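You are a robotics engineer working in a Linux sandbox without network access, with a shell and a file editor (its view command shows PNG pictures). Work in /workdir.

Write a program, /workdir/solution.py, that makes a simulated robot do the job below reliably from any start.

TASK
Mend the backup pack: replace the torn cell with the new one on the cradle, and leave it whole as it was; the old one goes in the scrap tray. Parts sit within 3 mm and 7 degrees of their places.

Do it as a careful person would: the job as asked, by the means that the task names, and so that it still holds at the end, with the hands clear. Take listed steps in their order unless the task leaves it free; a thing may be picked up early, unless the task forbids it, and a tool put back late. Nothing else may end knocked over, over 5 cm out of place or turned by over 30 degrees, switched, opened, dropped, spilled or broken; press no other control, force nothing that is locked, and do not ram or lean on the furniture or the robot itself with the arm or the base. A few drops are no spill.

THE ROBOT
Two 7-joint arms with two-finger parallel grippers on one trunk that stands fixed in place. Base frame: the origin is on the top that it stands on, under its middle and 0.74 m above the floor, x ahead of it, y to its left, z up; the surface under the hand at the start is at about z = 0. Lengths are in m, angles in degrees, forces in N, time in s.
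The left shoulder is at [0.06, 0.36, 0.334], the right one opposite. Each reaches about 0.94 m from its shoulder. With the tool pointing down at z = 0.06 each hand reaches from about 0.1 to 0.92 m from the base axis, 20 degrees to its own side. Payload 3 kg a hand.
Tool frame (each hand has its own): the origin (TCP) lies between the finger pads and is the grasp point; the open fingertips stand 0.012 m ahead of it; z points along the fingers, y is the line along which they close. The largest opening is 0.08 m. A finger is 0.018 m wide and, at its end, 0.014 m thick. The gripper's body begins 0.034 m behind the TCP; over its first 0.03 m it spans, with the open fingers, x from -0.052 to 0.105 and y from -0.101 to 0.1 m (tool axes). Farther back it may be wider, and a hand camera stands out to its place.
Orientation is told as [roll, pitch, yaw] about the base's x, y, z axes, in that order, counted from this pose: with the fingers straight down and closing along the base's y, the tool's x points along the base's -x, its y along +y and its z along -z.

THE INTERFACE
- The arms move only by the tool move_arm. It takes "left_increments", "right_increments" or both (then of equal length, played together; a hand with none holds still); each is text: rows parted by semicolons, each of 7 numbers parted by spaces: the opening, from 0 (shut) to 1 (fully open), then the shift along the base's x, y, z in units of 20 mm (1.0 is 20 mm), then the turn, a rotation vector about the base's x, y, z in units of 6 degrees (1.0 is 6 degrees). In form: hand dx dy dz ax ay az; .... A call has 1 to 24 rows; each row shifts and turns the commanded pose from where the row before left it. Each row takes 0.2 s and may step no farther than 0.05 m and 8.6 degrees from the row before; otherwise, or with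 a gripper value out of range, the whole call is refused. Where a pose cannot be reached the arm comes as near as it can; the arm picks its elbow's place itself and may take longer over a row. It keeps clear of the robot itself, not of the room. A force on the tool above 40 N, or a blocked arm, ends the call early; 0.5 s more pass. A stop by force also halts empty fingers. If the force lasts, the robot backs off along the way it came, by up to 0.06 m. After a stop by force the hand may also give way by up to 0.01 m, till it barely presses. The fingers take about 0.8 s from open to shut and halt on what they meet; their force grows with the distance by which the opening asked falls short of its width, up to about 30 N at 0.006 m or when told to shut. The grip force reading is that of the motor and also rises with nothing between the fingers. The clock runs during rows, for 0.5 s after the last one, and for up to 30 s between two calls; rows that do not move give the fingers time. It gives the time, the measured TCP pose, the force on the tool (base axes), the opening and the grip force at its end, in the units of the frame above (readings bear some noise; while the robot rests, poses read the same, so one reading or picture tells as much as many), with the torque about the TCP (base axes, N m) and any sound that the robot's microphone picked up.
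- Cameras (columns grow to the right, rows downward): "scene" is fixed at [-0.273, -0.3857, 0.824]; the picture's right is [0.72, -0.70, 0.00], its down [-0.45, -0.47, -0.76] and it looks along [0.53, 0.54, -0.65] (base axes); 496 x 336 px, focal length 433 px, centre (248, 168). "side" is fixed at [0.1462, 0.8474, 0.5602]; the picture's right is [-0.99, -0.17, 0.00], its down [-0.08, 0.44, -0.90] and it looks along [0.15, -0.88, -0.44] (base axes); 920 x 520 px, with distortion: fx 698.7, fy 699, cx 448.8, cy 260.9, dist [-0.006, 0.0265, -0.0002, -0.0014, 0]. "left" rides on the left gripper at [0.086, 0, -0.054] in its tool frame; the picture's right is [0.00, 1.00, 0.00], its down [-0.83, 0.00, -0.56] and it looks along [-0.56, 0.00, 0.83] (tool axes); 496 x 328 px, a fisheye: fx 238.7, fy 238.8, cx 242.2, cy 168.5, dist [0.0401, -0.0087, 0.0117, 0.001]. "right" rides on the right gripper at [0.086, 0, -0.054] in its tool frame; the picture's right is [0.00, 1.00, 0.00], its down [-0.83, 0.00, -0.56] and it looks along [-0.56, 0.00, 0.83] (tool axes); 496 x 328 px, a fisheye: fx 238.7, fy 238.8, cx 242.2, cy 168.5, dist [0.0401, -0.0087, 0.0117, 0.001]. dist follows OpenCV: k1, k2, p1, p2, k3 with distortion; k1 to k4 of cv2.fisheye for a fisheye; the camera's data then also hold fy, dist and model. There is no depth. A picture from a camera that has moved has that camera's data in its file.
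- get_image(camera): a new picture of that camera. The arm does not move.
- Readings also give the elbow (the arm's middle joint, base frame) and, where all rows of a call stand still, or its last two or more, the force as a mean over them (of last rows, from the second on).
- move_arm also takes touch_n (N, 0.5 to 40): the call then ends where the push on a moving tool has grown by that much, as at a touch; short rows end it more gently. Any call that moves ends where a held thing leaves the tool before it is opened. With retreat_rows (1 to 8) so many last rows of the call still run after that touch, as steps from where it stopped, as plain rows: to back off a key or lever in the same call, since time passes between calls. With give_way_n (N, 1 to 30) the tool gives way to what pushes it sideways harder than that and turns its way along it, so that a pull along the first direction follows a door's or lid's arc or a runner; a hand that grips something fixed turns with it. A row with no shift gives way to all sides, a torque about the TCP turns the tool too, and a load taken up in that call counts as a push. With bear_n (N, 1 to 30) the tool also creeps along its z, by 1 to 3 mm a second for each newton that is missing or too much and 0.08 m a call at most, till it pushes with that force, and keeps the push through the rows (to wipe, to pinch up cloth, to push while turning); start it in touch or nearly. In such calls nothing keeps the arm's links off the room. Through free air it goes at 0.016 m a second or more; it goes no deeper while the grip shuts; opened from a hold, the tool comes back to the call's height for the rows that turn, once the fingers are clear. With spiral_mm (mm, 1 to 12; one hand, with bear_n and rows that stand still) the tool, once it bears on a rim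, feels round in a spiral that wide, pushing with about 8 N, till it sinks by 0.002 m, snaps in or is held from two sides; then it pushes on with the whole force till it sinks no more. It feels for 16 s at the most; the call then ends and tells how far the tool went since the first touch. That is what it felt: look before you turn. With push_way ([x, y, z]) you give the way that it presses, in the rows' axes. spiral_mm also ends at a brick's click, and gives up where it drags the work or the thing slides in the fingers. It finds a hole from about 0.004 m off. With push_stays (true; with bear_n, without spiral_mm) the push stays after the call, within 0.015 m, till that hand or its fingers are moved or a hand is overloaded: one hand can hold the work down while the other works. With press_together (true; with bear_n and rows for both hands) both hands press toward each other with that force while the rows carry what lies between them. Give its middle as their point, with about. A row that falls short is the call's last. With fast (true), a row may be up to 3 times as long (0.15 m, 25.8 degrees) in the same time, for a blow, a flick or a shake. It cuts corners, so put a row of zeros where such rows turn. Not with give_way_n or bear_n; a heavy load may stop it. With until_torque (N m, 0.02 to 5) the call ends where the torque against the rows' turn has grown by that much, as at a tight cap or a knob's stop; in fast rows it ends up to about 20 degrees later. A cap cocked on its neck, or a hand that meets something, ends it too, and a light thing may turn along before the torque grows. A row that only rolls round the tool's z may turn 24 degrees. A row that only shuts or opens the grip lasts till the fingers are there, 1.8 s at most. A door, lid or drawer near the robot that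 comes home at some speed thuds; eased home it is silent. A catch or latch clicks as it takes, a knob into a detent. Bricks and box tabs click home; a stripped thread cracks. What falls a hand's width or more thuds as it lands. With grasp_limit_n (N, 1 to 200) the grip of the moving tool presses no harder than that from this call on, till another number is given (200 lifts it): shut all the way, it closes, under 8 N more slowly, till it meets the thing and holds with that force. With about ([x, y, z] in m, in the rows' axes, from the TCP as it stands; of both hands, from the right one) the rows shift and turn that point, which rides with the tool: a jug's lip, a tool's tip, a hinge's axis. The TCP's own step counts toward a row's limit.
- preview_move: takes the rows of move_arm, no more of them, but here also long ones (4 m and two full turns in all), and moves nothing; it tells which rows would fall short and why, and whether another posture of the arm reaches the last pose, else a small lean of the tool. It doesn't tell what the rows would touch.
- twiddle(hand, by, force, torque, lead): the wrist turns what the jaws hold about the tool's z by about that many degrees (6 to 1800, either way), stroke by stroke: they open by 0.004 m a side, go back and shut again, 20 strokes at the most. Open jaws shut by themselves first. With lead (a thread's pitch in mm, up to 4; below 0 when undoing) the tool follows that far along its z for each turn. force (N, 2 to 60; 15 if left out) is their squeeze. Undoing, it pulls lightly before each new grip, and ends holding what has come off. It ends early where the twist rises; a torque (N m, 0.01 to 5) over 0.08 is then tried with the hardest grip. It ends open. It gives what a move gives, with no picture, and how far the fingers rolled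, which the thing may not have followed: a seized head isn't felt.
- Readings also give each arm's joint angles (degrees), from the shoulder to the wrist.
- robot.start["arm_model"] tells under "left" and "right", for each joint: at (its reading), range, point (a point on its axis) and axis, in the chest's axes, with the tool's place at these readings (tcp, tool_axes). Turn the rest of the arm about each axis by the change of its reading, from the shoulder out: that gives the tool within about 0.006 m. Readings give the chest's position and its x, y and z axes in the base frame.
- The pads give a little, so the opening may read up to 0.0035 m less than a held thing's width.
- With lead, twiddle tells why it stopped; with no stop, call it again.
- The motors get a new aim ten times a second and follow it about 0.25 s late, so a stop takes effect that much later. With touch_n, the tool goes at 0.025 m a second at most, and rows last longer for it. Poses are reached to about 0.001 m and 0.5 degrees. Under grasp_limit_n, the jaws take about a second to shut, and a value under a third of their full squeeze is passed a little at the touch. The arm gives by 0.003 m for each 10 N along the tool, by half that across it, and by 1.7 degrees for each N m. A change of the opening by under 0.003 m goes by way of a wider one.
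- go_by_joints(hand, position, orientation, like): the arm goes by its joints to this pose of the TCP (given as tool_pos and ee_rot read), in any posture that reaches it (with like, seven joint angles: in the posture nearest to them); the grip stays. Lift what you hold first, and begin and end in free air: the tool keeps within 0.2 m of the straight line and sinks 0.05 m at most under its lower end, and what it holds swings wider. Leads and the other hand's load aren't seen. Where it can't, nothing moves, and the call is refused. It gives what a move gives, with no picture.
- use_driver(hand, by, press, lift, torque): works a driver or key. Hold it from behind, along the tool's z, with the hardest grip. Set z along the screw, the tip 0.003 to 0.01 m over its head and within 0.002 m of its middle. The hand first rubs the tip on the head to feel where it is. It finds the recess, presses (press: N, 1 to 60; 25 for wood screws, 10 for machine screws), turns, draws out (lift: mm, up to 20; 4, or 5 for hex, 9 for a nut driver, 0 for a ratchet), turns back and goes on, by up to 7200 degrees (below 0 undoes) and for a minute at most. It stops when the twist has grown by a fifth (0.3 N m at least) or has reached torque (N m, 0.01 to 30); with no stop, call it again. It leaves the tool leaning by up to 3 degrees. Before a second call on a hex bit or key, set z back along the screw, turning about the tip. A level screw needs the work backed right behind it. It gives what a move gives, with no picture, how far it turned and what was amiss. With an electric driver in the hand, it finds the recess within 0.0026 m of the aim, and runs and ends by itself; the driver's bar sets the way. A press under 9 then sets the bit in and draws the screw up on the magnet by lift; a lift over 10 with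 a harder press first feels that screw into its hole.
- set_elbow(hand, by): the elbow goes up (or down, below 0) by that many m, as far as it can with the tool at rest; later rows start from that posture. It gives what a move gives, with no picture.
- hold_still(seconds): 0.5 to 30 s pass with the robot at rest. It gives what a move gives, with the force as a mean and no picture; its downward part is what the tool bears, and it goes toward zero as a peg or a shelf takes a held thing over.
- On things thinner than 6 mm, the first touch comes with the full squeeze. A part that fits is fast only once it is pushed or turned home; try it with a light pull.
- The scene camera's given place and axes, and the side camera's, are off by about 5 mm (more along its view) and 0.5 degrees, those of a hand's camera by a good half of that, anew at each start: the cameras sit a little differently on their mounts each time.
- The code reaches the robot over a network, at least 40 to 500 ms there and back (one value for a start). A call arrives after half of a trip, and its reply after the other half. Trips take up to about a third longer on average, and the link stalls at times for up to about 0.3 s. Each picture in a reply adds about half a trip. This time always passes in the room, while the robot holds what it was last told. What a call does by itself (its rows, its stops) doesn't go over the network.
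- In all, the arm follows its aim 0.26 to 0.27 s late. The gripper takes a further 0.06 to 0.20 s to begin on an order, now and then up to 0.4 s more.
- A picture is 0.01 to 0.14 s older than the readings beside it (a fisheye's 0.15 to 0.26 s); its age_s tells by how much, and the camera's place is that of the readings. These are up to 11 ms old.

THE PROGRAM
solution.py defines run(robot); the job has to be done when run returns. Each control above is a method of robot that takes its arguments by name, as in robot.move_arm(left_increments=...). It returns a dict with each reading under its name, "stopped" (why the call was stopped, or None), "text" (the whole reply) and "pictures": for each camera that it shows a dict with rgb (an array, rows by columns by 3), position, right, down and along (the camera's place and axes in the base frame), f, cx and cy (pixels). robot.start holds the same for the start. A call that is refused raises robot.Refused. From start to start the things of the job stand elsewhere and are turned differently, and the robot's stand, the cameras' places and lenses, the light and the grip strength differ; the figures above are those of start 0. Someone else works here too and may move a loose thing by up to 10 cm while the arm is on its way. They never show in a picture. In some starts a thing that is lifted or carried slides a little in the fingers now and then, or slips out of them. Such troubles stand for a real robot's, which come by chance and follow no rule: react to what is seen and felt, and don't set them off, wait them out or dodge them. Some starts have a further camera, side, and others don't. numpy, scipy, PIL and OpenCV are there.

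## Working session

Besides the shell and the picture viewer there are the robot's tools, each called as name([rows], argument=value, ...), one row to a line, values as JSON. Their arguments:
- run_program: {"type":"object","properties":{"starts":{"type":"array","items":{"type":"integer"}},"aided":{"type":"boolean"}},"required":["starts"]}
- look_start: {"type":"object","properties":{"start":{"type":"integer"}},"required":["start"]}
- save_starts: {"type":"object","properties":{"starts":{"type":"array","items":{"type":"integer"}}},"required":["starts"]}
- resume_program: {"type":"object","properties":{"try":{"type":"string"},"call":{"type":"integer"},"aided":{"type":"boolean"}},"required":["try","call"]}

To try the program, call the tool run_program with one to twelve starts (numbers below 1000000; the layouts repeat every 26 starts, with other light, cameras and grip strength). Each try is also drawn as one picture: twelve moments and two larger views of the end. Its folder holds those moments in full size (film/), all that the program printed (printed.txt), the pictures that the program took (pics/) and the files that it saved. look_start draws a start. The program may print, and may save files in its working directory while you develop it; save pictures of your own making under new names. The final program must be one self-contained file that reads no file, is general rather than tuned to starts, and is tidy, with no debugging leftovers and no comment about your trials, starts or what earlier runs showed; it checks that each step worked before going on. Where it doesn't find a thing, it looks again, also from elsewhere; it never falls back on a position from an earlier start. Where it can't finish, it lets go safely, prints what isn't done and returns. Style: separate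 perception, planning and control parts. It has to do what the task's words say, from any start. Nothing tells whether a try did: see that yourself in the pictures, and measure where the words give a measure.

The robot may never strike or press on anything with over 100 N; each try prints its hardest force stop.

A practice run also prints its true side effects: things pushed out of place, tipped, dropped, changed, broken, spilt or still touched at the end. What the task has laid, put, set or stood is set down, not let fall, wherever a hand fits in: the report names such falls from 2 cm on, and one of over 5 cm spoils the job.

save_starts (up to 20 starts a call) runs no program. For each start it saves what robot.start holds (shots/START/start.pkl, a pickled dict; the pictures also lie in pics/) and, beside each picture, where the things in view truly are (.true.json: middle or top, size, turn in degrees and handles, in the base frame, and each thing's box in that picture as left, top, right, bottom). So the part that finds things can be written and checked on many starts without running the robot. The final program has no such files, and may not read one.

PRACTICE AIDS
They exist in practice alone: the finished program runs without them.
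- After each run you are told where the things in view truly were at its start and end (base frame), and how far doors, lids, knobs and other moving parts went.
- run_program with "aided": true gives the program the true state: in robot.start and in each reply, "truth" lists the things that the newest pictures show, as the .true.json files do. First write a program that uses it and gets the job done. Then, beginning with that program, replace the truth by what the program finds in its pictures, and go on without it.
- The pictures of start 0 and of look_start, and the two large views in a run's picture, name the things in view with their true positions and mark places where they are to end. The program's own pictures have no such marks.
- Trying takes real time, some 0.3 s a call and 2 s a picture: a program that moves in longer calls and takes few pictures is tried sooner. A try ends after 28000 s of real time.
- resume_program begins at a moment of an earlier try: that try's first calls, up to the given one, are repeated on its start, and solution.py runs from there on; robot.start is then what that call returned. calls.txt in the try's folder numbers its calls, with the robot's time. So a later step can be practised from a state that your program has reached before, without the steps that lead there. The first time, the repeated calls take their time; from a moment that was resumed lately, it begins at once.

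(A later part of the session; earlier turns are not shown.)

```bash
cd /workdir && cat src/a_geometry.py src/b_things.py
```

```text
"""Mends the backup pack: swaps its torn cell for the new one and closes it again.

The file has five parts: geometry, perception, planning, control and the task itself.
Lengths are in m, angles in degrees, forces in N. A pose is a 4 x 4 matrix in the base frame.
A part's frame has x along its length and z up. A hand's frame lies at the TCP and, with the
fingers straight down, has z up, y along the closing line and the camera on its -x side.
"""
import itertools
import re
from contextlib import suppress
from dataclasses import dataclass, replace
from functools import partial

import cv2
import numpy as np
from scipy import ndimage
from scipy.optimize import least_squares
from scipy.spatial.transform import Rotation


# ======================================================================================
# Geometry
# ======================================================================================

def make_pose(position=(0, 0, 0), roll=0.0, pitch=0.0, yaw=0.0):
    pose = np.eye(4)
    pose[:3, :3] = Rotation.from_euler("xyz", [roll, pitch, yaw], degrees=True).as_matrix()
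    pose[:3, 3] = position
    return pose


HALF_TURN = make_pose(yaw=180)


def nudge(step):
    """The pose of a small step: a shift in mm, then a rotation vector in degrees."""
    pose = np.eye(4)
    pose[:3, :3] = cv2.Rodrigues(np.radians(np.asarray(step[3:], float)))[0]
    pose[:3, 3] = np.asarray(step[:3]) / 1000
    return pose


def inverse(pose):
    result = np.eye(4)
    result[:3, :3] = pose[:3, :3].T
    result[:3, 3] = -pose[:3, :3].T @ pose[:3, 3]
    return result


def transform(pose, points):
    return np.asarray(points, float) @ pose[:3, :3].T + pose[:3, 3]


def shifted(pose, shift):
    result = pose.copy()
    result[:3, 3] += shift
    return result


def raised(pose, by):
    return shifted(pose, (0, 0, by))


def at_height(pose, z):
    return raised(pose, z - pose[2, 3])


def unit(vectors):
    return vectors / np.maximum(np.linalg.norm(vectors, axis=-1, keepdims=True), 1e-12)


def wrapped(angle, middle=0.0):
    return (angle - middle + 180) % 360 - 180 + middle


def yaw_of(pose):
    return float(np.degrees(np.arctan2(pose[1, 0], pose[0, 0])))


def flat(pose, z):
    return make_pose((*pose[:2, 3], z), yaw=yaw_of(pose))


def tilt_of(pose):
    return float(np.degrees(np.arccos(np.clip(pose[2, 2], -1, 1))))


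def angles_of(pose):
    return Rotation.from_matrix(pose[:3, :3]).as_euler("xyz", degrees=True)


def distance(a, b):
    return float(np.linalg.norm(a[:3, 3] - b[:3, 3]))


def turn_between(a, b):
    """The rotation vector about the base's axes that takes pose a to pose b."""
    return Rotation.from_matrix(b[:3, :3] @ a[:3, :3].T).as_rotvec(degrees=True)


def angle_between(a, b):
    return float(np.linalg.norm(turn_between(a, b)))


def spaced(start, end, spacing, margin=0.0):
    """Points along a line, leaving out a margin at both of its ends."""
    start, end = np.asarray(start, float), np.asarray(end, float)
    length = np.linalg.norm(end - start)
    if length <= 2 * margin:
        return np.zeros((0, 3))
    shares = np.linspace(margin, length - margin, max(4, int(length / spacing))) / length
    return start + shares[:, None] * (end - start)


class Box:
    def __init__(self, size, centre=(0, 0, 0), colour=None):
        self.half = np.array(size) / 2
        self.centre = np.array(centre, float)
        self.colour = colour

    def gap(self, points):
        """How far the points lie outside; below 0 inside."""
        beyond = np.abs(points - self.centre) - self.half
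        return np.linalg.norm(np.maximum(beyond, 0), axis=-1) + np.minimum(beyond.max(-1), 0)

    def edges(self):
        """Each edge's two ends, and the outward normals of the two faces that meet in it."""
        axes = np.eye(3)
        for k, s, t in itertools.product(range(3), (-1, 1), (-1, 1)):
            first, second = s * axes[(k + 1) % 3], t * axes[(k + 2) % 3]
            middle = self.centre + (first + second) * self.half
            yield middle - axes[k] * self.half, middle + axes[k] * self.half, first, second

    def surface(self, spacing=0.015):
        lines = [np.linspace(-1, 1, 2 + int(2 * half / spacing)) for half in self.half]
        lattice = np.array(list(itertools.product(*lines)))
        return self.centre + lattice[np.abs(lattice).max(1) == 1] * self.half

    def outline(self, eye):
        """Points on the silhouette seen from the eye, the ways along it and the ways inward."""
        points, ways = [np.zeros((0, 3))], [np.zeros((0, 3))]
        for a, b, first, second in self.edges():
            if (first @ (eye - a) > 0) != (second @ (eye - a) > 0):
                points.append(spaced(a, b, 0.003, margin=0.0025))
                ways.append(np.tile(unit(b - a), (len(points[-1]), 1)))
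        return np.vstack(points), np.vstack(ways), unit(self.centre - np.vstack(points))

    def face(self, eye):
        """Points spread over the top, for telling its colour."""
        shares = np.array(list(itertools.product(np.linspace(-0.85, 0.85, 9), np.linspace(-0.6, 0.6, 4), [1])))
        return self.centre + shares * self.half

    def hides(self, eye, points, margin=0.0):
        """Whether the box stands between the eye and each point."""
        rays = points - eye
        rays = np.where(np.abs(rays) < 1e-9, 1e-9, rays)
        low = (self.centre - self.half - margin - eye) / rays
        high = (self.centre + self.half + margin - eye) / rays
        enter, leave = np.minimum(low, high).max(-1), np.maximum(low, high).min(-1)
        return (enter < leave) & (enter < 1) & (leave > 0)


class Rod(Box):
    """A cylinder along x."""

    def __init__(self, length, diameter, centre=(0, 0, 0), colour=None):
        super().__init__((length, diameter, diameter), centre, colour)

    def gap(self, points):
        x, y, z = np.moveaxis(points - self.centre, -1, 0)
        along, across = np.abs(x) - self.half[0], np.hypot(y, z) - self.half[1]
        return np.hypot(np.maximum(along, 0), np.maximum(across, 0)) + np.minimum(np.maximum(along, across), 0)

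    def arc(self, end, middle):
        angles = middle + np.linspace(-1.1, 1.1, 12)
        points = np.c_[np.full(12, end), np.cos(angles), np.sin(angles)] * self.half
        return points + self.centre, np.c_[np.zeros(12), -np.sin(angles), np.cos(angles)]

    def outline(self, eye):
        eye = eye - self.centre
        facing = np.arctan2(eye[2], eye[1])
        spread = np.arccos(min(1.0, self.half[1] / np.hypot(eye[1], eye[2])))
        pieces = []
        for side in (-1, 1):
            tip = np.array([1, np.cos(facing + side * spread), np.sin(facing + side * spread)]) * self.half
            flank = spaced(tip * (-1, 1, 1), tip, 0.002, margin=0.002) + self.centre
            pieces.append((flank, np.tile([1.0, 0, 0], (len(flank), 1))))
            pieces.append(self.arc(side, facing + np.pi * (side * eye[0] > self.half[0])))
        points, ways = map(np.vstack, zip(*pieces))
        return points, ways, unit(self.centre - points)

    def face(self, eye):
        angles = np.arctan2(eye[2], eye[1]) + np.array([-0.6, -0.2, 0.2, 0.6])
        shares = [(x, np.cos(a), np.sin(a)) for x in np.linspace(-0.9, 0.9, 9) for a in angles]
        return self.centre + np.array(shares) * self.half

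    def hides(self, eye, points, margin=0.0):
        return np.zeros(len(points), bool)


class Band(Rod):
    """A ring printed round a rod."""

    def outline(self, eye):
        facing = np.arctan2(eye[2], eye[1])
        points, ways = map(np.vstack, zip(self.arc(-1, facing), self.arc(1, facing)))
        return points, ways, unit((self.centre - points) * (1, 0, 0))


class Patch(Rod):
    """A stretch of a rod that has another colour, but no clear edge."""

    def outline(self, eye):
        return (np.zeros((0, 3)),) * 3


class Capsule:
    def __init__(self, start, end, radius):
        self.start, self.span, self.radius = np.array(start, float), np.subtract(end, start), radius

    def gap(self, points):
        share = np.clip((points - self.start) @ self.span / (self.span @ self.span), 0, 1)
        return np.linalg.norm(points - self.start - share[:, None] * self.span, axis=-1) - self.radius


# ======================================================================================
# The things of the job
# ======================================================================================

LID_Z, BOARD_Z, CLIP_Z, CELL_Z = 0.079, 0.056, 0.040, 0.017  # their origins' heights in the pack
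CLIP_OFFSETS = (0.022, -0.022)                               # across the pack, from its middle
CELL_OFFSETS = (-0.048, -0.016, 0.016, 0.048)                # along it
CONTACT_X = 0.036                                            # from a cell's middle to its contacts
TRAY_FLOOR_Z = 0.004


@dataclass(eq=False)
class Thing:
    """A thing's shape and what is known of its place."""
    name: str
    solids: list                # as it shows in pictures; the first is its body
    hull: list = None           # as it stands in the way, where that differs
    rest_z: float = 0.0         # height of its origin where it lies on the bench
    rest_pitch: float = 0.0
    width: float = 0.0          # between the fingers
    grip_z: float = 0.0         # height of the TCP over its origin
    pose: np.ndarray = None
    seat: np.ndarray = None     # where it belongs in the pack

    def __post_init__(self):
        self.hull = self.hull or self.solids
        self.body = self.solids[0]
        self.round = isinstance(self.body, Rod)
        self.two_ended = any(abs(solid.centre[0]) > 0.01 for solid in self.solids[1:])
        self.surface = np.vstack([solid.surface() for solid in self.hull])
        low, high = self.surface.min(0), self.surface.max(0)
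        self.bounds = Box(high - low, (low + high) / 2)

    def is_in_seat(self, pose):
        return self.seat is not None and distance(pose, self.seat) < 0.008 and abs(pose[:3, 0] @ self.seat[:3, 0]) > 0.97

    def gap(self, points):
        local = transform(inverse(self.pose), points)
        gaps = self.bounds.gap(local)
        near = gaps < 0.036
        if near.any():
            gaps[near] = np.min([solid.gap(local[near]) for solid in self.hull], 0)
        return gaps


def open_box(length, width, height, wall, floor):
    return [Box((length, width, floor), (0, 0, floor / 2)),
            *[Box((length, wall, height), (0, side * (width - wall) / 2, height / 2)) for side in (-1, 1)],
            *[Box((wall, width, height), (side * (length - wall) / 2, 0, height / 2)) for side in (-1, 1)]]


def new_lid():
    shell = Box((0.1814, 0.1054, 0.0498), (0, 0, -0.0401), "white")
    handle = Box((0.0687, 0.0132, 0.0165), (0, 0, -0.005), "black")
    return Thing("lid", [shell, handle], rest_z=0.065, width=0.014)


def new_board():
    plate = Box((0.1574, 0.0515, 0.001), (0, 0, -0.0135), "green")
    heat_sink = Box((0.031, 0.023, 0.0145), (0, 0, -0.00575))
    fin_tops = Box((0.032, 0.024, 0.0001), (0, 0, 0.002), "white")
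    socket_top = Box((0.0113, 0.022, 0.0001), (0.0604, 0, -0.0066), "white")
    return Thing("board", [plate, heat_sink, fin_tops, socket_top], rest_z=0.015, width=0.024, grip_z=0.002)


def new_clip(name):
    return Thing(name, [Box((0.1507, 0.0113, 0.0112), (0, 0, -0.0077), "yellow")], rest_z=0.0133, width=0.012)


def new_cell(name, torn=False):
    """A cell's x points to its plus end, which has the red ring."""
    sleeve = Rod(0.0649, 0.0183, (-0.0004, 0, 0), "blue")
    marks = [Band(0.0036, 0.0183, (0.0245, 0, 0), "red")] + [Patch(0.02, 0.0183, colour="grey")] * torn
    return Thing(name, [sleeve, *marks], [sleeve], rest_z=0.0091, width=0.018, grip_z=0.008)


def new_pack():
    """The pack's lower half, with its two rows of posts, its contacts and the strap that it is bolted by."""
    posts = [Box((0.01, 0.054, 0.046), (x, 0, 0.023)) for x in (-0.071, 0.071)]
    contacts = [Box((0.012, 0.004, 0.024), (x, y, 0.012)) for x in CELL_OFFSETS for y in (-CONTACT_X, CONTACT_X)]
    strap = Box((0.23, 0.026, 0.006), (0, 0, 0.003))
    return Thing("pack", [*open_box(0.182, 0.106, 0.019, 0.007, 0.008), *posts, *contacts, strap])


def new_tray():
    outside = Box((0.118, 0.108, 0.025), (0, 0, 0.0125), "red")
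    return Thing("scrap tray", [outside], open_box(0.12, 0.11, 0.025, 0.005, TRAY_FLOOR_Z))


def new_cradle():
    """The cradle is known by its plate with the cell that lies on it."""
    plate = Box((0.08, 0.06, 0.008), (0, 0, 0.004), "white")
    pegs = [Box((0.007, 0.003, 0.015), (x, y, 0.0075)) for x in (-0.023, 0.023) for y in (-0.0115, 0.0115)]
    return Thing("cradle", [plate, Rod(0.0649, 0.0183, (0, 0, CELL_Z), "blue")], [plate, *pegs])


def new_leaflet():
    """The leaflet's origin is the middle of its foot, and its x runs up the leaning sheet."""
    sheet = Box((0.3, 0.42, 0.003), (0.15, 0, 0), "white")
    return Thing("leaflet", [sheet], rest_z=0.0045, rest_pitch=-60.0)


def finger_boxes(opening):
    """Both fingers in the hand's frame: the pad, and the shank that slants out to the body."""
    steps = (((0.018, 0.014, 0.022), 0.007, -0.001), ((0.019, 0.019, 0.012), 0.0125, 0.014),
             ((0.021, 0.019, 0.014), 0.0185, 0.027))
    return [Box(size, (0, side * (opening / 2 + y), z)) for side in (-1, 1) for size, y, z in steps]


def lies_in(thing, pose, other):
    """Whether the middle of the thing's body, at that pose, is inside the other's."""
    return other.body.gap(transform(inverse(other.pose) @ pose, thing.body.centre)) < 0


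def levelled(thing, pose):
    """A round thing's pose, rolled about its length till z is as upright as can be."""
    if not thing.round:
        return pose
    return make_pose(pose[:3, 3], 0, -np.degrees(np.arcsin(np.clip(pose[2, 0], -1, 1))), yaw_of(pose))
```

```bash
cd /workdir && cat src/g_task.py
```

```text
# ======================================================================================
# The task
# ======================================================================================

ATTEMPTS = 12
LOOK_HEIGHT = 0.05      # over a grip, for the last look at a thing
HOVER_HEIGHT = 0.012    # over a seat, for the last look at how a thing is held
PUSH_FORCE = 22.0       # the most that a part is pushed home with
SEARCH_STEPS = ((0, 0), (0, 0), (1, 0), (-1, 0), (0, 0.8), (0, -0.8), (2, 0), (-2, 0))  # mm, round a seat
OUTLOOKS = (            # pairs of high poses over the bench: x, y toward the other arm, z, pitch, yaw
    ((0.42, -0.06, 0.36, 30, 0), (0.36, 0.16, 0.35, 32, 15)),
    ((0.45, 0.26, 0.4, 25, 50), (0.27, 0.08, 0.34, 35, 0)),
    ((0.42, -0.28, 0.4, 30, 0), (0.46, 0.0, 0.42, 15, 0)))
FINGER_ROOM = (         # round a thing: the opening beyond its width, and the gaps to its neighbours
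    (0.014, PLAIN), (0.005, replace(TIGHT, fingers=0.0005)), (0.005, replace(TIGHT, fingers=-0.004)))


class Job:
    def __init__(self, robot):
        self.right, self.left = Arm(robot, "right"), Arm(robot, "left")
        self.arm = None
        self.lid, self.board = new_lid(), new_board()
        self.clips = [new_clip("near clip"), new_clip("far clip")]
        self.torn_cell, self.new_cell = new_cell("torn cell", torn=True), new_cell("new cell")
        self.cells = [new_cell(f"cell {number + 1}") for number in range(len(CELL_OFFSETS))]
        self.pack, self.tray, self.cradle, self.leaflet = new_pack(), new_tray(), new_cradle(), new_leaflet()
        self.covers = [self.lid, self.board, *self.clips]
        self.scene = Scene([self.leaflet, *self.covers, self.pack, self.tray, self.cradle, self.torn_cell, self.new_cell,
                            *self.cells], [self.right.shape, self.left.shape])
        self.mat = None
        self.blocked = []   # places on the mat where something was in the way

    def steps(self):
        return [("look over the bench", self.get_ready),
                *[(f"take off the {part.name}", partial(self.take_off, part)) for part in self.covers],
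                ("find the torn cell", self.find_torn_cell),
                ("put the torn cell in the scrap tray", self.scrap_torn_cell),
                *[(f"fit the {part.name}", partial(self.fit, part)) for part in (self.new_cell, *self.covers[::-1])]]

    # ---- Getting about ---------------------------------------------------------------

    def use(self, arm):
        """One arm works at a time; the other is turned out of its way."""
        if arm is not self.arm:
            (self.left if arm is self.right else self.right).swing_to(REST_BEARING)
            self.arm = arm
            arm.swing_to(WORK_BEARING)

    def way_to(self, hand, then=()):
        """A way that is clear of the things on the bench, and that the robot says it can take; or None."""
        arm = self.arm
        if distance(arm.aim, arm.pose) > 0.004 or angle_between(arm.aim, arm.pose) > 1.5:
            arm.aim = arm.pose
        ways = self.scene.routes(arm.shape, arm.pose, hand, max(arm.width, arm.opening), arm.load)
        return next((way for way in itertools.islice(ways, 6) if arm.can_follow([*way, *then])), None)

    def can_get_to(self, hand):
        return self.way_to(raised(hand, LOOK_HEIGHT), then=[hand]) is not None

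    def go_to(self, hand):
        arm, way = self.arm, self.way_to(hand)
        if way is None:
            raise Mishap("there is no clear way")
        for stops in (way[:-1], way[-1:]):
            if not np.allclose(arm.aim, hand):
                if not arm.follow(stops, step=0.025 if arm.load else 0.035) or distance(arm.pose, stops[-1]) > 0.015:
                    raise Mishap("the hand fell short of where it was sent")
                arm.straighten()

    # ---- Looking ---------------------------------------------------------------------

    def look_from(self, hands, most=None):
        """Pictures from those of the hand's poses that it can get to."""
        arm, views = self.arm, []
        if not arm.load:
            arm.opening = FULL_OPENING
        for hand in hands:
            if len(views) != most and arm.shape.reaches(hand) and self.scene.clear(
                    arm.shape, hand, max(arm.width, arm.opening), arm.load, LOOKING):
                with suppress(Mishap):
                    self.go_to(hand)
                    views.append(arm.look())
        return views

    def look_down_on(self, pose, height, most=2):
        """Pictures of a place from so high above it, and from different sides."""
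        eye = self.arm.camera.mount[:3, 3]
        views = []
        for side in (0.045, -0.045)[:most]:
            turns = [make_pose(pitch=pitch, yaw=self.arm.shape.sign * yaw)
                     for pitch in (28, 12) for yaw in (0, 45, 90, 135, 180, -45)]
            place = np.array([pose[0, 3], pose[1, 3] + side * (most > 1), height])
            views += self.look_from([shifted(turn, place + (0, 0, up) - transform(turn, eye))
                                     for up in (0, 0.06) for turn in turns], most=1)
        return views

    def look_over_bench(self, outlook=OUTLOOKS[0]):
        sign = self.arm.shape.sign
        return self.look_from([make_pose((x, sign * y, z), 0, pitch, sign * yaw) for x, y, z, pitch, yaw in outlook])

    def survey(self, views):
        """Notes where the things round the pack stand."""
        for thing in (self.leaflet, self.tray, self.cradle):
            pose = search(views, thing, [thing.rest_z])
            if pose is not None:
                thing.pose = pose

    def find_pack(self):
        """Finds the closed pack, and corrects the camera by it; gives the pictures from on high."""
        views = []
        for outlook in OUTLOOKS:
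            views += self.look_over_bench(outlook)
            pose = search(views, self.lid, [LID_Z])
            if pose is None:
                continue
            self.lid.pose = pose if pose[1, 0] > 0 else pose @ HALF_TURN
            self.pack.pose = at_height(self.lid.pose, 0)
            learn_white(views, self.lid)
            self.survey(views)
            close = self.look_from([make_pose(pose[:3, 3] + (0, 0, 0.07), 0, pitch, self.arm.shape.sign * yaw)
                                    for pitch, yaw in ((10, 0), (0, 90), (10, 175), (0, 135), (0, 45))], most=3)
            pose = calibrate(close, self.lid) if len(close) > 1 else None
            if pose is not None:
                self.lid.pose, self.pack.pose = pose, at_height(pose, 0)
                return views
        raise GiveUp("the pack is nowhere to be seen")

    def get_ready(self):
        for arm in (self.left, self.right):
            arm.rise(SWING_Z - arm.aim[2, 3], step=0.035)
        views = []
        for arm in (self.left, self.right):
            self.use(arm)
            views += self.find_pack()
        self.survey(views)
        self.mat = FreeMat(views, self.pack)
        self.scene.add_wall(self.mat.far_edge() + 0.005)
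        self.lid.seat, self.board.seat = self.lid.pose, raised(self.pack.pose, BOARD_Z)
        for clip, offset in zip(self.clips, CLIP_OFFSETS):
            clip.seat = self.pack.pose @ make_pose((0, offset, CLIP_Z))
        for cell, offset in zip(self.cells, CELL_OFFSETS):
            cell.seat = self.pack.pose @ make_pose((offset, 0, CELL_Z), yaw=90)
        for part in self.covers + self.cells:
            part.pose = part.seat
        for thing in (self.tray, self.cradle):
            if thing.pose is None:
                self.find_again(thing)
        self.new_cell.pose = raised(self.cradle.pose, CELL_Z)
        self.find_again(self.new_cell)

    def lookalikes(self, thing):
        """The things that it must not be mistaken for. No cell in the scrap tray passes for the new one."""
        return [other for other in self.scene.others(thing)
                if other.body.colour == thing.body.colour or (thing, other) == (self.new_cell, self.tray)]

    def find_again(self, thing):
        """Seeks a thing that may lie anyhow: first near where it was, then on the whole bench."""
        taken = self.lookalikes(thing)
        for outlook in (None, *OUTLOOKS):
            last = search_anyhow(self.look_over_bench(outlook), thing, None, taken) if outlook else thing.pose
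            for height in () if last is None else (0.22, 0.17):
                pose = search_anyhow(self.look_down_on(last, height), thing, last, taken)
                if pose is not None:
                    thing.pose = pose
                    return
        raise Mishap(f"the {thing.name} is nowhere to be seen")

    def is_still_there(self, thing):
        """Looks from where the hand is and notes the thing's pose; tells whether that is as thought."""
        known, view, taken = thing.pose, self.arm.look(), self.lookalikes(thing)
        pose = best_fit([view], thing, either_way(thing, [known]), LYING, taken=taken)
        if pose is not None and distance(pose, known) < 0.006 and angle_between(pose, known) < 6:
            thing.pose = pose
            return True
        self.find_again(thing)
        return False

    def find_torn_cell(self):
        for height in (0.17, 0.2, 0.15):
            views = self.look_down_on(self.pack.pose, height)
            slot = find_torn_slot(views, self.torn_cell, [cell.seat for cell in self.cells]) if views else None
            if slot is not None:
                self.torn_cell.pose = self.torn_cell.seat = self.new_cell.seat = slot
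                next(cell for cell in self.cells if cell.is_in_seat(slot)).pose = None
                return
        raise GiveUp("no one cell stands out as torn")

    def check_hold(self):
        """Measures how the load lies in the fingers now."""
        load = self.arm.load
        hold = measure_hold(self.arm.look(), load.thing, load.hold)
        if hold is not None:
            load.hold = hold

    # ---- Picking up ------------------------------------------------------------------

    def can_put(self, arm, load, goal, margins=None):
        """Whether the arm can put down at the goal what it holds like that. On the mat there is room to spare."""
        margins = margins or (ROOMY if goal[2, 3] < load.thing.rest_z + 0.001 else PLAIN)
        return self.scene.workable(arm.shape, load, goal, load.opening_at(goal), margins)

    def grips(self, thing, pose, goals=None, room=FINGER_ROOM[0]):
        """Each arm and hold that can pick the thing up at the pose and, if given, bring it to a goal."""
        arms = sorted((self.right, self.left), key=lambda arm: arm is not self.arm)
        for arm, hold in itertools.product(arms, holds_for(thing)):
            load = Load(thing, hold)
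            if self.scene.workable(arm.shape, load, pose, load.opening_at(pose, room[0]), room[1]):
                held = Load(thing, squared(thing, hold))
                if goals is None or any(self.can_put(arm, held, goal) for goal in goals):
                    yield arm, load

    def choose_grip(self, thing, goals):
        """Calls up the arm that gets at the thing best; gives the hold and the opening to come down with."""
        for room, wanted in itertools.product(FINGER_ROOM, (goals, None)):
            for arm, load in self.grips(thing, thing.pose, wanted, room):
                self.use(arm)
                arm.opening = FULL_OPENING
                if self.can_get_to(thing.pose @ inverse(load.hold)):
                    return load, load.opening_at(thing.pose, room[0])
        raise Mishap(f"no hand gets at the {thing.name}")

    def pick_up(self, thing, goals):
        for _ in range(4):
            load, opening = self.choose_grip(thing, goals())
            self.go_to(raised(thing.pose @ inverse(load.hold), LOOK_HEIGHT))
            if self.is_still_there(thing):
                break
        else:
            raise Mishap(f"the {thing.name} can't be pinned down")
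        arm, hand, width = self.arm, thing.pose @ inverse(load.hold), load.width()
        arm.set_fingers(opening)
        arm.follow([arm.aim_for(raised(hand, 0.022))], step=0.015)
        arm.settle(raised(hand, 0.022), tolerance=0.0004 if opening - width < 0.008 else 0.0008)
        if arm.lower_to(hand[2, 3], touch=10) > 0.003:
            raise Mishap(f"the fingers met something on their way to the {thing.name}")
        arm.set_fingers(0)
        if not width - 0.004 < arm.width < width + 0.003:
            self.let_go(opening + 0.003)
            raise Mishap(f"the fingers didn't close on the {thing.name}")
        arm.load = Load(thing, squared(thing, inverse(arm.pose) @ thing.pose))
        arm.rise(0.016, step=0.004)
        arm.rise(0.03, step=0.015)
        self.check_hold()

    # ---- Putting down ----------------------------------------------------------------

    def hand_for(self, goal):
        return goal @ inverse(self.arm.load.hold)

    def within_reach(self, goals):
        """Those of the goals that the load can be brought to as it is held; cramped ones come last."""
        for margins, goal in itertools.product((None, PLAIN, TIGHT), goals):
            if self.can_put(self.arm, self.arm.load, goal, margins) and self.can_get_to(self.hand_for(goal)):
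                yield goal

    def let_go(self, opening):
        self.arm.release(opening)
        self.arm.rise(0.016, step=0.004)
        self.arm.rise(LOOK_HEIGHT - 0.016)

    def set_down(self, goal):
        """Lowers the load till it rests at the goal, and lets go."""
        arm, thing = self.arm, self.arm.load.thing
        self.check_hold()
        arm.follow([arm.aim_for(raised(self.hand_for(goal), 0.035))], step=0.015)
        if arm.lower_to(self.hand_for(goal)[2, 3] + 0.007, touch=3.5, within=0.003) > 0.003:
            raise Mishap(f"something is in the way of the {thing.name}")
        arm.lower(0.017, touch=2.5, step=0.001)
        arm.lower_to(self.hand_for(goal)[2, 3], touch=3, within=0.003)
        resting = flat(thing.pose, goal[2, 3])
        self.let_go(arm.width + 0.014)
        thing.pose = resting

    def push_home(self, hand, loosely=False):
        """One try at going down to that pose till a part snaps in or, loosely, lies in its seat."""
        arm = self.arm
        arm.settle(at_height(hand, arm.pose[2, 3]))
        free_force = arm.force[2]
        arm.sounds.clear()
        arm.lower(arm.pose[2, 3] - hand[2, 3] - 0.001, touch=8)
        for _ in range(12):
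            push, lack = arm.force[2] - free_force, arm.pose[2, 3] - hand[2, 3]
            if arm.heard_snap() or (loosely and push > 6 and lack < 0.0018):
                return True
            if push > PUSH_FORCE or lack < -0.004:
                break
            arm.play([raised(arm.aim, -0.0012)])
        return False

    def press_home(self, thing):
        """Presses with the shut fingertips on a part that lies loose in its seat."""
        arm, top = self.arm, thing.surface[:, 2].max()
        arm.set_fingers(0)
        for yaw in (90, -90, 60, -60, 120, -120):
            hand = thing.seat @ make_pose((0, 0, top + FINGERTIP), yaw=yaw)
            if (arm.shape.reaches(hand) and self.scene.clear(arm.shape, raised(hand, 0.003), 0, None, TIGHT)
                    and self.can_get_to(hand)):
                self.go_to(raised(hand, LOOK_HEIGHT))
                arm.follow([arm.aim_for(raised(hand, 0.02))], step=0.015)
                self.push_home(hand)
                arm.rise(LOOK_HEIGHT, step=0.01)
                return

    def seat(self, goal):
        """Puts the load in its seat and looks whether it sits there."""
        arm, thing = self.arm, self.arm.load.thing
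        hover = HOVER_HEIGHT + 0.008 * thing.round
        self.go_to(raised(self.hand_for(goal), LOOK_HEIGHT + 0.01))
        self.check_hold()
        arm.follow([arm.aim_for(raised(self.hand_for(goal), LOOK_HEIGHT))])
        if arm.lower_to(self.hand_for(goal)[2, 3] + hover, touch=4, within=0.003) > 0.003:
            arm.rise(0.006)
        for step in SEARCH_STEPS:
            self.check_hold()
            if not suits_seat(arm.load):
                break
            if self.push_home(self.hand_for(goal @ nudge((*step, 0, 0, 0, 0))), thing.round or tilt_of(goal) > 1):
                self.let_go(max(arm.load.opening_at(goal), arm.width + 0.0035))
                if not thing.round and not arm.heard_snap():
                    self.press_home(thing)
                return self.sits_home(thing)
            arm.rise(self.hand_for(goal)[2, 3] + hover - arm.aim[2, 3], step=0.005)
        raise Mishap(f"the {thing.name} doesn't go home")

    def sits_home(self, thing):
        self.arm.set_fingers(FULL_OPENING)
        pose = best_fit([self.arm.look()], thing, [thing.seat], (3, 3, 1, 1, 3, 3))
        if pose is None:
            self.find_again(thing)
        else:
            thing.pose = levelled(thing, pose)
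        fast = thing.round or self.arm.heard_snap()
        return fast and distance(thing.pose, thing.seat) < 0.0028 and angle_between(thing.pose, thing.seat) < 4

    def park(self, goal):
        try:
            self.go_to(raised(self.hand_for(goal), LOOK_HEIGHT))
            self.set_down(goal)
        finally:
            if self.arm.load:
                self.blocked.append((goal, 0.05))
        return True

    def put_in_tray(self, goal):
        self.go_to(raised(self.hand_for(goal), LOOK_HEIGHT + 0.01))
        if not self.is_still_there(self.tray):
            return False
        self.set_down(goal)
        self.arm.set_fingers(FULL_OPENING)
        self.is_still_there(self.torn_cell)
        self.is_still_there(self.tray)
        return lies_in(self.torn_cell, self.torn_cell.pose, self.tray) and tilt_of(self.torn_cell.pose) < 8

    # ---- Moving a thing, with another attempt after each mishap -----------------------

    def parking(self, thing, near):
        """Places to lay a thing. One that is to stay there leaves room for the fingers and, if tall, for the hand."""
        reserved = list(self.blocked)
        if thing in self.covers:
            reserved += [(part.pose, part.width / 2 + 0.036) for part in self.covers if part is not thing]
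            reserved += [(other.pose, 0.1 if thing is self.lid else 0.062) for other in (self.pack, self.tray, self.cradle)]
        return parking_goals(thing, self.scene, self.mat, self.right.shape, near, reserved)

    def move(self, thing, goals, put):
        """Brings the thing to one of the goals. Where one grip can't do it, it is gripped anew on the mat."""
        trouble = f"the {thing.name} doesn't stay where it is put"
        for attempt in range(ATTEMPTS):
            try:
                if not self.arm.load:
                    if attempt:
                        self.find_again(thing)
                    self.pick_up(thing, goals)
                goal = next(self.within_reach(goals()), None)
                if goal is None:
                    self.set_aside(thing, goals())
                elif put(goal):
                    return
            except Mishap as mishap:
                trouble = str(mishap)
                print(f"Trying again: {trouble}.")
                self.back_off()
        raise GiveUp(trouble)

    def set_aside(self, thing, goals):
        for spot in self.within_reach(self.parking(thing, thing.seat)):
            if next(self.grips(thing, spot, goals), None):
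                self.park(spot)
                return
        raise Mishap(f"there is no place for the {thing.name}")

    def back_off(self):
        with suppress(Mishap):
            self.arm.rise(max(0.01, 0.13 - self.arm.aim[2, 3]), step=0.012)

    def thrifty_spot(self, parts, choices=25):
        """A place for the first of the parts that leaves places for all the others; None if none does."""
        part, *later = parts
        load, known, tried = Load(part, next(holds_for(part))), part.pose, []
        for spot in self.parking(part, self.pack.pose):
            if len(tried) == choices:
                break
            if (any(distance(spot, other) < 0.04 for other in tried)
                    or not any(self.can_put(arm, load, spot) for arm in (self.right, self.left))):
                continue
            part.pose = spot
            leaves_room = not later or self.thrifty_spot(later, choices=1) is not None
            part.pose = known
            if leaves_room:
                return spot
            tried.append(spot)
        return None

    def take_off(self, part):
        if part.two_ended:  # it has to go back the same way round
            self.find_again(part)
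            if part.pose[:3, 0] @ part.seat[:3, 0] < 0:
                part.seat = part.seat @ HALF_TURN
            part.pose = part.seat
        spot = self.thrifty_spot(self.covers[self.covers.index(part):] + [self.new_cell])

        def goals():
            spots = self.parking(part, self.pack.pose)
            return sorted(spots, key=lambda other: spot is None or not np.allclose(other, spot))

        self.move(part, goals, self.park)

    def scrap_torn_cell(self):
        self.move(self.torn_cell, lambda: tray_goals(self.torn_cell, self.tray), self.put_in_tray)

    def fit(self, part):
        self.move(part, partial(seat_goals, part), self.seat)

    def stand_clear(self):
        """Sets down what is still held, and takes the hand away."""
        arm = self.arm
        if arm and arm.load:
            with suppress(Mishap):
                thing = arm.load.thing
                spot = next(self.within_reach(self.parking(thing, thing.pose)), None)
                if spot is not None:
                    self.park(spot)
        with suppress(Mishap):
            if arm and arm.load:
                arm.lower(arm.pose[2, 3], touch=3)
                self.let_go(arm.width + 0.008)
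        if arm:
            arm.rise(max(0.0, 0.33 - arm.aim[2, 3]))


def run(robot):
    job = Job(robot)
    steps = job.steps()
    try:
        while steps:
            steps[0][1]()
            steps.pop(0)
    except (GiveUp, Mishap, robot.Refused) as trouble:
        print(f"Stopped: {trouble}. Not done: {'; '.join(name for name, _ in steps)}.")
    else:
        print("The new cell is in, the pack is closed and the torn cell lies in the scrap tray.")
    with suppress(Mishap, robot.Refused):
        job.stand_clear()
```

```bash
cd /workdir && cat src/c_vision.py src/d_search.py
```

```text
# ======================================================================================
# Perception: pictures and outlines
# ======================================================================================

COLOURS = {  # hue, saturation and value, once the lid's top counts as white
    "white": ((0, 360), (0.0, 0.2), (0.5, 9.0)),
    "black": ((0, 360), (0.0, 0.5), (0.0, 0.56)),
    "grey": ((0, 360), (0.0, 0.25), (0.2, 9.0)),
    "green": ((95, 170), (0.17, 1.0), (0.14, 9.0)),
    "yellow": ((35, 72), (0.35, 1.0), (0.25, 9.0)),
    "red": ((-35, 20), (0.4, 1.0), (0.2, 9.0)),
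    "blue": ((207, 240), (0.33, 1.0), (0.22, 9.0)),
    "mat": ((188, 207), (0.24, 1.0), (0.25, 9.0)),
}

TONES = {  # what falls on the way out of a thing of that colour, and by how much at least
    "white": (lambda r, g, b: np.minimum(r, b), 0.07),
    "black": (lambda r, g, b: -np.maximum(r, b), 0.08),
    "green": (lambda r, g, b: g - np.maximum(r, b), 0.03),
    "yellow": (lambda r, g, b: np.minimum(r, g) - 0.8 * b, 0.06),
    "red": (lambda r, g, b: r - g, 0.10),
    "blue": (lambda r, g, b: b - 0.95 * g, 0.04),
}


@dataclass
class Camera:
    """What has been learnt of a hand's camera: its pose in the hand's frame, and its colour cast."""
    mount: np.ndarray = None
    white: np.ndarray = None


class View:
    """One picture of a hand's fisheye camera."""

    def __init__(self, picture, camera, hand, opening):
        self.raw = picture["rgb"].astype(np.float32)
        self.camera, self.hand, self.opening = camera, hand, opening
        self.focal = np.array([picture["f"], picture["fy"]])
        self.centre = np.array([picture["cx"], picture["cy"]])
        self.lens = np.append(np.asarray(picture["dist"])[::-1], 1.0)
        if camera.mount is None:
            given = make_pose(picture["position"])
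            axes = np.column_stack([picture["right"], picture["down"], picture["along"]])
            given[:3, :3] = Rotation.from_matrix(axes).as_matrix()
            camera.mount = inverse(hand) @ given
        self.balance()

    def balance(self):
        white = self.camera.white
        if white is None:
            paleness = self.raw.min(2)
            white = np.median(self.raw[paleness >= np.percentile(paleness, 80)], 0)
        self.rgb = self.raw / white.astype(np.float32)
        self.hsv = cv2.cvtColor(cv2.GaussianBlur(self.rgb, (0, 0), 0.7), cv2.COLOR_RGB2HSV)
        self.masks = {}

    @property
    def pose(self):
        return self.hand @ self.camera.mount

    @property
    def eye(self):
        return self.pose[:3, 3]

    def mask(self, colour):
        """1 where the picture has the colour, or one of several parted by spaces."""
        if colour not in self.masks:
            hue, saturation, value = np.moveaxis(self.hsv, 2, 0)
            found = np.zeros(hue.shape, bool)
            for (h0, h1), (s0, s1), (v0, v1) in (COLOURS[name] for name in colour.split()):
                found |= (((hue - h0) % 360 <= h1 - h0) & (s0 <= saturation) & (saturation <= s1)
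                          & (v0 <= value) & (value <= v1))
            self.masks[colour] = found.astype(np.float32)
        return self.masks[colour]

    def project(self, points, mount_step=None):
        pose = self.pose if mount_step is None else self.pose @ mount_step
        local = transform(inverse(pose), points)
        across = np.maximum(np.hypot(local[..., 0], local[..., 1]), 1e-9)
        angle = np.arctan2(across, local[..., 2])
        scale = angle * np.polyval(self.lens, angle ** 2) / across
        return local[..., :2] * scale[..., None] * self.focal + self.centre

    def rays(self, pixels):
        flat = (np.asarray(pixels, float) - self.centre) / self.focal
        angles = np.linspace(0, 1.5, 600)
        angle = np.interp(np.linalg.norm(flat, axis=-1), angles * np.polyval(self.lens, angles ** 2), angles)
        local = np.concatenate([unit(flat) * np.sin(angle)[..., None], np.cos(angle)[..., None]], -1)
        return local @ self.pose[:3, :3].T

    def on_level(self, pixels, z):
        """Where the pixels' rays meet the level plane at height z."""
        rays = self.rays(pixels)
        return self.eye + rays * ((z - self.eye[2]) / np.minimum(rays[..., 2], -1e-3))[..., None]

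    def in_picture(self, points):
        pixels = self.project(points)
        framed = np.all((pixels > 3) & (pixels < np.array(self.raw.shape[1::-1]) - 4), -1)
        return framed & (np.linalg.norm((pixels - self.centre) / self.focal, axis=-1) < 1.1)

    def shows(self, points):
        """Whether each point is in the picture and not behind a finger."""
        shown = self.in_picture(points)
        to_hand = inverse(self.hand)
        eye, local = transform(to_hand, self.eye), transform(to_hand, points)
        for box in finger_boxes(self.opening):
            shown &= ~box.hides(eye, local, margin=0.002)
        return shown


def sample(image, pixels):
    """The image's values at the pixels, which may have any shape (..., 2)."""
    flat = np.asarray(pixels, np.float32)
    flat = flat.reshape(-1, flat.shape[-2] if flat.ndim > 2 else 1, 2)
    values = cv2.remap(image, flat, None, cv2.INTER_LINEAR, borderMode=cv2.BORDER_REPLICATE)
    return values.reshape(np.shape(pixels)[:-1] + image.shape[2:])


@dataclass
class Edges:
    """Points of a thing's outline, and where one picture has the edges that go with them."""
    view: View
    points: np.ndarray
    pixels: np.ndarray
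    normals: np.ndarray
    sought: int

    def misses(self, pose, mount_step=None):
        pixels = self.view.project(transform(pose, self.points), mount_step)
        return np.sum((pixels - self.pixels) * self.normals, -1)


def find_edges(view, solid, others, pose, reach):
    """Seeks the solid's outline within so many pixels of where the pose puts it."""
    eye = transform(inverse(pose), view.eye)
    points, ways, inward = solid.outline(eye)
    shown = view.shows(transform(pose, points))
    for other in others:
        shown &= ~other.hides(eye, points, margin=-0.0004)
    points, ways, inward = points[shown], ways[shown], inward[shown]
    if not len(points):
        return Edges(view, points, np.zeros((0, 2)), np.zeros((0, 2)), 0)
    pixels = view.project(transform(pose, points))
    normals = unit(view.project(transform(pose, points + 0.0005 * ways)) - pixels)[:, ::-1] * (1, -1)
    inward = view.project(transform(pose, points + 0.0005 * inward)) - pixels
    normals *= -np.sign(np.sum(normals * inward, -1, keepdims=True))

    def across(image, offsets):
        return sample(image, pixels[:, None] + offsets[..., None] * normals[:, None])

    offsets = np.arange(-reach - 2.5, reach + 2.6, 0.5)
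    tone, least = TONES[solid.colour]
    tones = tone(*np.moveaxis(across(view.rgb, offsets), 2, 0))
    falls = ndimage.correlate1d(tones, -np.sign(np.arange(-4, 5)) / 4, axis=1) / least
    peaks = (falls > 1) & (falls >= ndimage.maximum_filter1d(falls, 5, axis=1))
    merit = np.where(peaks, np.minimum(falls / 3, 1) - 0.3 * np.abs(offsets) / reach, 0)[:, 5:-5]
    found, offset = merit.max(1) > 0, offsets[5:-5][merit.argmax(1)]
    for _ in range(2):  # the edge lies where the colour is half way from inside to outside
        colours = across(view.rgb, offset[:, None] + np.arange(-2.75, 2.8, 0.5))
        inside, outside = colours[:, :2].mean(1, keepdims=True), colours[:, -2:].mean(1, keepdims=True)
        step = inside - outside
        share = np.sum((colours[:, 2:-2] - outside) * step, -1) / np.maximum(np.sum(step * step, -1), 1e-6)
        offset = offset - 2 + 0.5 * np.clip(share, 0, 1).sum(1)
    pixels = pixels + offset[:, None] * normals
    return Edges(view, points[found], pixels[found], normals[found], len(points))


def all_edges(views, solids, pose, reach):
    return [find_edges(view, solid, [other for other in solids if other is not solid], pose, reach)
            for view in views for solid in solids if solid.colour]


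@dataclass
class Fit:
    pose: np.ndarray
    share: float    # of the outline in view that was found where the pose puts it
    count: float    # points found there


def fit_outline(views, solids, guess, slack, reaches=(14, 8, 4, 2), mount_slack=(0,) * 6):
    """Moves the guessed pose till the outline meets the pictures' edges.

    slack tells how far the guess may be off along and about its axes, in mm and degrees.
    With mount_slack the camera's place on its mount is corrected as well.
    """
    slack = np.append(slack, mount_slack).astype(float)
    free = slack > 0
    camera = views[0].camera
    mount, pose, step = camera.mount, guess, np.zeros(12)
    for reach in reaches:
        edges = [e for e in all_edges(views, solids, pose, reach) if len(e.points)]
        if not edges:
            return Fit(guess, 0.0, 0)
        back, scale = inverse(camera.mount) @ mount, max(0.4, reach / 5)

        def residuals(values):
            step[free] = values
            moved, mount_step = guess @ nudge(step[:6]), back @ nudge(step[6:])
            misses = np.concatenate([e.misses(moved, mount_step) for e in edges])
            return np.append(scale * np.sign(misses) * np.sqrt(np.log1p((misses / scale) ** 2)), values / slack[free])

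        step[free] = least_squares(residuals, step[free], method="lm", ftol=1e-4, max_nfev=150).x
        pose, camera.mount = guess @ nudge(step[:6]), mount @ nudge(step[6:])
    edges = all_edges(views, solids, pose, 2)
    count = sum(float(np.sum(np.exp(-(e.misses(pose) / 1.5) ** 2))) for e in edges)
    return Fit(pose, count / max(1, sum(e.sought for e in edges)), count)


# ======================================================================================
# Perception: finding things
# ======================================================================================

class BenchMap:
    """The pictures' colours laid out on level planes over a part of the bench."""

    def __init__(self, views, low, high, step):
        self.views, self.low, self.step = views, np.asarray(low, float), step
        self.grid = np.stack(np.meshgrid(*(np.arange(a, b, step) for a, b in zip(low, high)), indexing="ij"), -1)
        self.levels, self.layers = {}, {}

    def layer(self, colour, z):
        """How far each place at that height has the colour, from -1 to 1; 0 where none shows it."""
        z = round(z / self.step) * self.step
        if z not in self.levels:
            points = np.dstack([self.grid, np.full(self.grid.shape[:2], z)])
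            self.levels[z] = [(view, view.project(points), view.in_picture(points)) for view in self.views]
        if (colour, z) not in self.layers:
            votes = sum((2 * sample(view.mask(colour), pixels) - 1) * shown for view, pixels, shown in self.levels[z])
            self.layers[colour, z] = votes / np.maximum(1, sum(shown for _, _, shown in self.levels[z]))
        return self.layers[colour, z]

    def score(self, probes, pose):
        """For each place of a thing turned like the pose: how well its probes meet their colours."""
        rows, columns = self.grid.shape[:2]
        total = np.zeros((rows, columns))
        for colour, points, weight in probes:
            for point in transform(pose, points):
                i, j = np.round(point[:2] / self.step).astype(int)
                if abs(i) < rows and abs(j) < columns:
                    total[max(0, -i):rows - max(0, i), max(0, -j):columns - max(0, j)] += (
                        self.layer(colour, point[2])[max(0, i):rows + min(0, i), max(0, j):columns + min(0, j)]
                        * (weight / len(points)))
        return total


def rim_points(solid, outward):
    """Points round a solid's top face, so far outside its edge."""
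    half = np.maximum(solid.half[:2] + outward, 0)
    ring = [(x, y) for x in np.linspace(-1, 1, 7) for y in np.linspace(-1, 1, 5) if max(abs(x), abs(y)) == 1]
    top = solid.half[2] * (0.5 if isinstance(solid, Rod) else 1.0)
    return np.c_[np.array(ring) * half, np.full(len(ring), top)] + solid.centre


def colour_share(views, colour, points):
    """The share of the points in view that have the colour; 0 if none is in view."""
    values = np.concatenate([sample(view.mask(colour), view.project(points))[view.shows(points)] for view in views])
    return float(values.mean()) if len(values) else 0.0


def likeness(views, thing, pose):
    """How well the thing's colours show where the pose puts them, and not round it; 0 to 1."""
    eye = transform(inverse(pose), views[-1].eye)
    body, *marks = [colour_share(views, solid.colour, transform(pose, solid.face(eye)))
                    for solid in thing.solids if solid.colour]
    around = colour_share(views, thing.body.colour, transform(pose, rim_points(thing.body, 0.007)))
    return min(1.0, body / 0.4) * min(1.0, 0.5 + min(marks, default=1.0)) * min(1.0, 1.4 - around)


def candidates(views, thing, z, low, high, most=4):
    """Rough poses at which the pictures have a patch of the thing's colour and shape."""
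    body = thing.body
    step = float(np.clip(min(body.half[:2]) / 8, 0.004, 0.006))
    probes = [(body.colour, rim_points(body, -1.5 * step), 1.0), (body.colour, rim_points(body, 0.006 + step), -0.8)]
    bench = BenchMap(views, low, high, step)
    yaws = np.arange(-45, 46, 3.0) if thing.rest_pitch else np.arange(0, 180, 5.0)
    scores = np.array([bench.score(probes, make_pose((0, 0, z), 0, thing.rest_pitch, yaw)) for yaw in yaws])
    best, poses = scores.max(0), []
    while len(poses) < most and best.max() > 0.35:
        place = np.unravel_index(best.argmax(), best.shape)
        yaw = yaws[scores[(slice(None), *place)].argmax()]
        poses.append(make_pose((*bench.grid[place], z), 0, thing.rest_pitch, yaw))
        best[np.linalg.norm(bench.grid - bench.grid[place], axis=-1) < 0.6 * body.half[0]] = -9
    return poses


LYING = (8, 8, 0, 0, 0, 5)       # slack of a thing that lies level at a known height
ANYHOW = (8, 8, 8, 10, 10, 5)
HELD = (4, 0.5, 2, 0.5, 5, 0.7)  # the pads let it slide and turn only in their plane


def best_fit(views, thing, guesses, slack, reaches=(8, 4, 2), taken=()):
    """The pose that suits the pictures best, from any of the guesses and not where one of the taken things is."""
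    slack = np.multiply(slack, (1, 1, 1, not thing.round, 1, 1))
    best, best_merit = None, 0.33
    for guess in guesses:
        fit = fit_outline(views, thing.solids, guess, slack, reaches)
        if fit.count >= 25 and fit.share > best_merit and not any(lies_in(thing, fit.pose, other) for other in taken):
            merit = fit.share * likeness(views, thing, fit.pose)
            if merit > best_merit + 0.03:
                best, best_merit = fit.pose, merit
    return best


def either_way(thing, poses):
    return poses + [pose @ HALF_TURN for pose in poses if thing.two_ended]


def search(views, thing, heights, slack=LYING, around=None, taken=()):
    """Seeks a thing near a place, or on the whole bench; None if it isn't there."""
    if not views:
        return None
    low, high = ((0.0, -0.5), (0.8, 0.6)) if around is None else (around[:2, 3] - 0.25, around[:2, 3] + 0.25)
    guesses = [pose for z in heights for pose in candidates(views, thing, z, low, high, 4 + len(taken))]
    pose = best_fit(views, thing, either_way(thing, guesses), slack, taken=taken)
    if pose is not None and not thing.two_ended and thing.pose is not None and pose[:3, 0] @ thing.pose[:3, 0] < 0:
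        pose = pose @ HALF_TURN
    return pose


def search_anyhow(views, thing, around, taken):
    """Seeks a thing that may lie askew on top of others."""
    pose = search(views, thing, thing.rest_z + np.array([0, 0.008, 0.026, 0.042]), ANYHOW, around, taken)
    if pose is None:
        return None
    pose = levelled(thing, pose)
    if pose[2, 3] < thing.rest_z + 0.003 and tilt_of(pose) < 8:
        return fit_outline(views, thing.solids, flat(pose, thing.rest_z), LYING, (4, 2)).pose
    return pose


def measure_hold(view, thing, expected):
    """The held thing's pose in the hand's frame, or None if the picture doesn't show it."""
    steps = sorted(itertools.product((0, -3, 3, -7, 7), (0, -4), (0, -5, 5, -12, 12)), key=np.linalg.norm)
    guesses = [view.hand @ nudge((x, 0, z, 0, pitch, 0)) @ expected for x, z, pitch in steps]
    slack = np.abs(expected[:3, :3].T) @ np.reshape(HELD, (2, 3)).T
    pose = best_fit([view], thing, guesses, slack.T.ravel(), reaches=(6, 3, 2))
    return None if pose is None else levelled(thing, inverse(view.hand) @ pose)


def learn_white(views, lid):
    """Takes the camera's colour cast from the lid's top."""
    points = transform(lid.pose, rim_points(lid.solids[0], -0.015))
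    views[0].camera.white = np.median(np.vstack([sample(v.raw, v.project(points))[v.shows(points)] for v in views]), 0)
    for view in views:
        view.balance()


def calibrate(views, lid):
    """Corrects the camera's mount by views of the closed lid from several sides; gives the lid's pose."""
    fit = fit_outline(views, lid.solids, lid.pose, LYING, (20, 14, 8, 4, 2), mount_slack=(4, 4, 6, 0.5, 0.5, 0.5))
    return fit.pose if fit.share > 0.55 else None


def find_torn_slot(views, cell, slots):
    """The pose of the slot whose cell shows bare metal, with x to its plus end; None if unclear."""
    bare = [np.mean([colour_share([view], "grey", transform(slot, cell.solids[-1].face(transform(inverse(slot), view.eye))))
                     for view in views]) for slot in slots]
    second, first = np.sort(bare)[-2:]
    slot = slots[int(np.argmax(bare))]
    marks = np.array([(x, y, 0.008) for x in (cell.solids[1].centre[0], CONTACT_X) for y in (-0.003, 0, 0.003)])
    plus, minus = (colour_share(views, "red", transform(slot, marks * (end, 1, 1))) for end in (1, -1))
    if first - second < 0.2 or abs(plus - minus) < 0.3:
        return None
    return slot if plus > minus else slot @ make_pose(yaw=180)


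class FreeMat:
    """How far each place lies from anything that isn't bare mat round the pack."""
    STEP = 0.005

    def __init__(self, views, pack):
        bench = BenchMap(views, (0.0, -0.5), (0.8, 0.7), self.STEP)
        points = np.dstack([bench.grid, np.zeros(bench.grid.shape[:2])])
        bare = np.any([(sample(view.mask("mat"), view.project(points)) > 0.5) & view.shows(points) for view in views], 0)
        patches, _ = ndimage.label(ndimage.binary_opening(ndimage.median_filter(bare, 3), iterations=2))
        near = np.linalg.norm(bench.grid - pack.pose[:2, 3], axis=-1) < 0.2
        self.low, self.room = bench.low, ndimage.distance_transform_edt(np.isin(patches, patches[near & (patches > 0)]))

    def far_edge(self):
        return self.low[0] + self.STEP * np.flatnonzero(self.room.any(1))[-1]

    def margin(self, points):
        index = np.clip(np.round((points[..., :2] - self.low) / self.STEP).astype(int), 0, np.array(self.room.shape) - 1)
        return self.STEP * self.room[index[..., 0], index[..., 1]]
```

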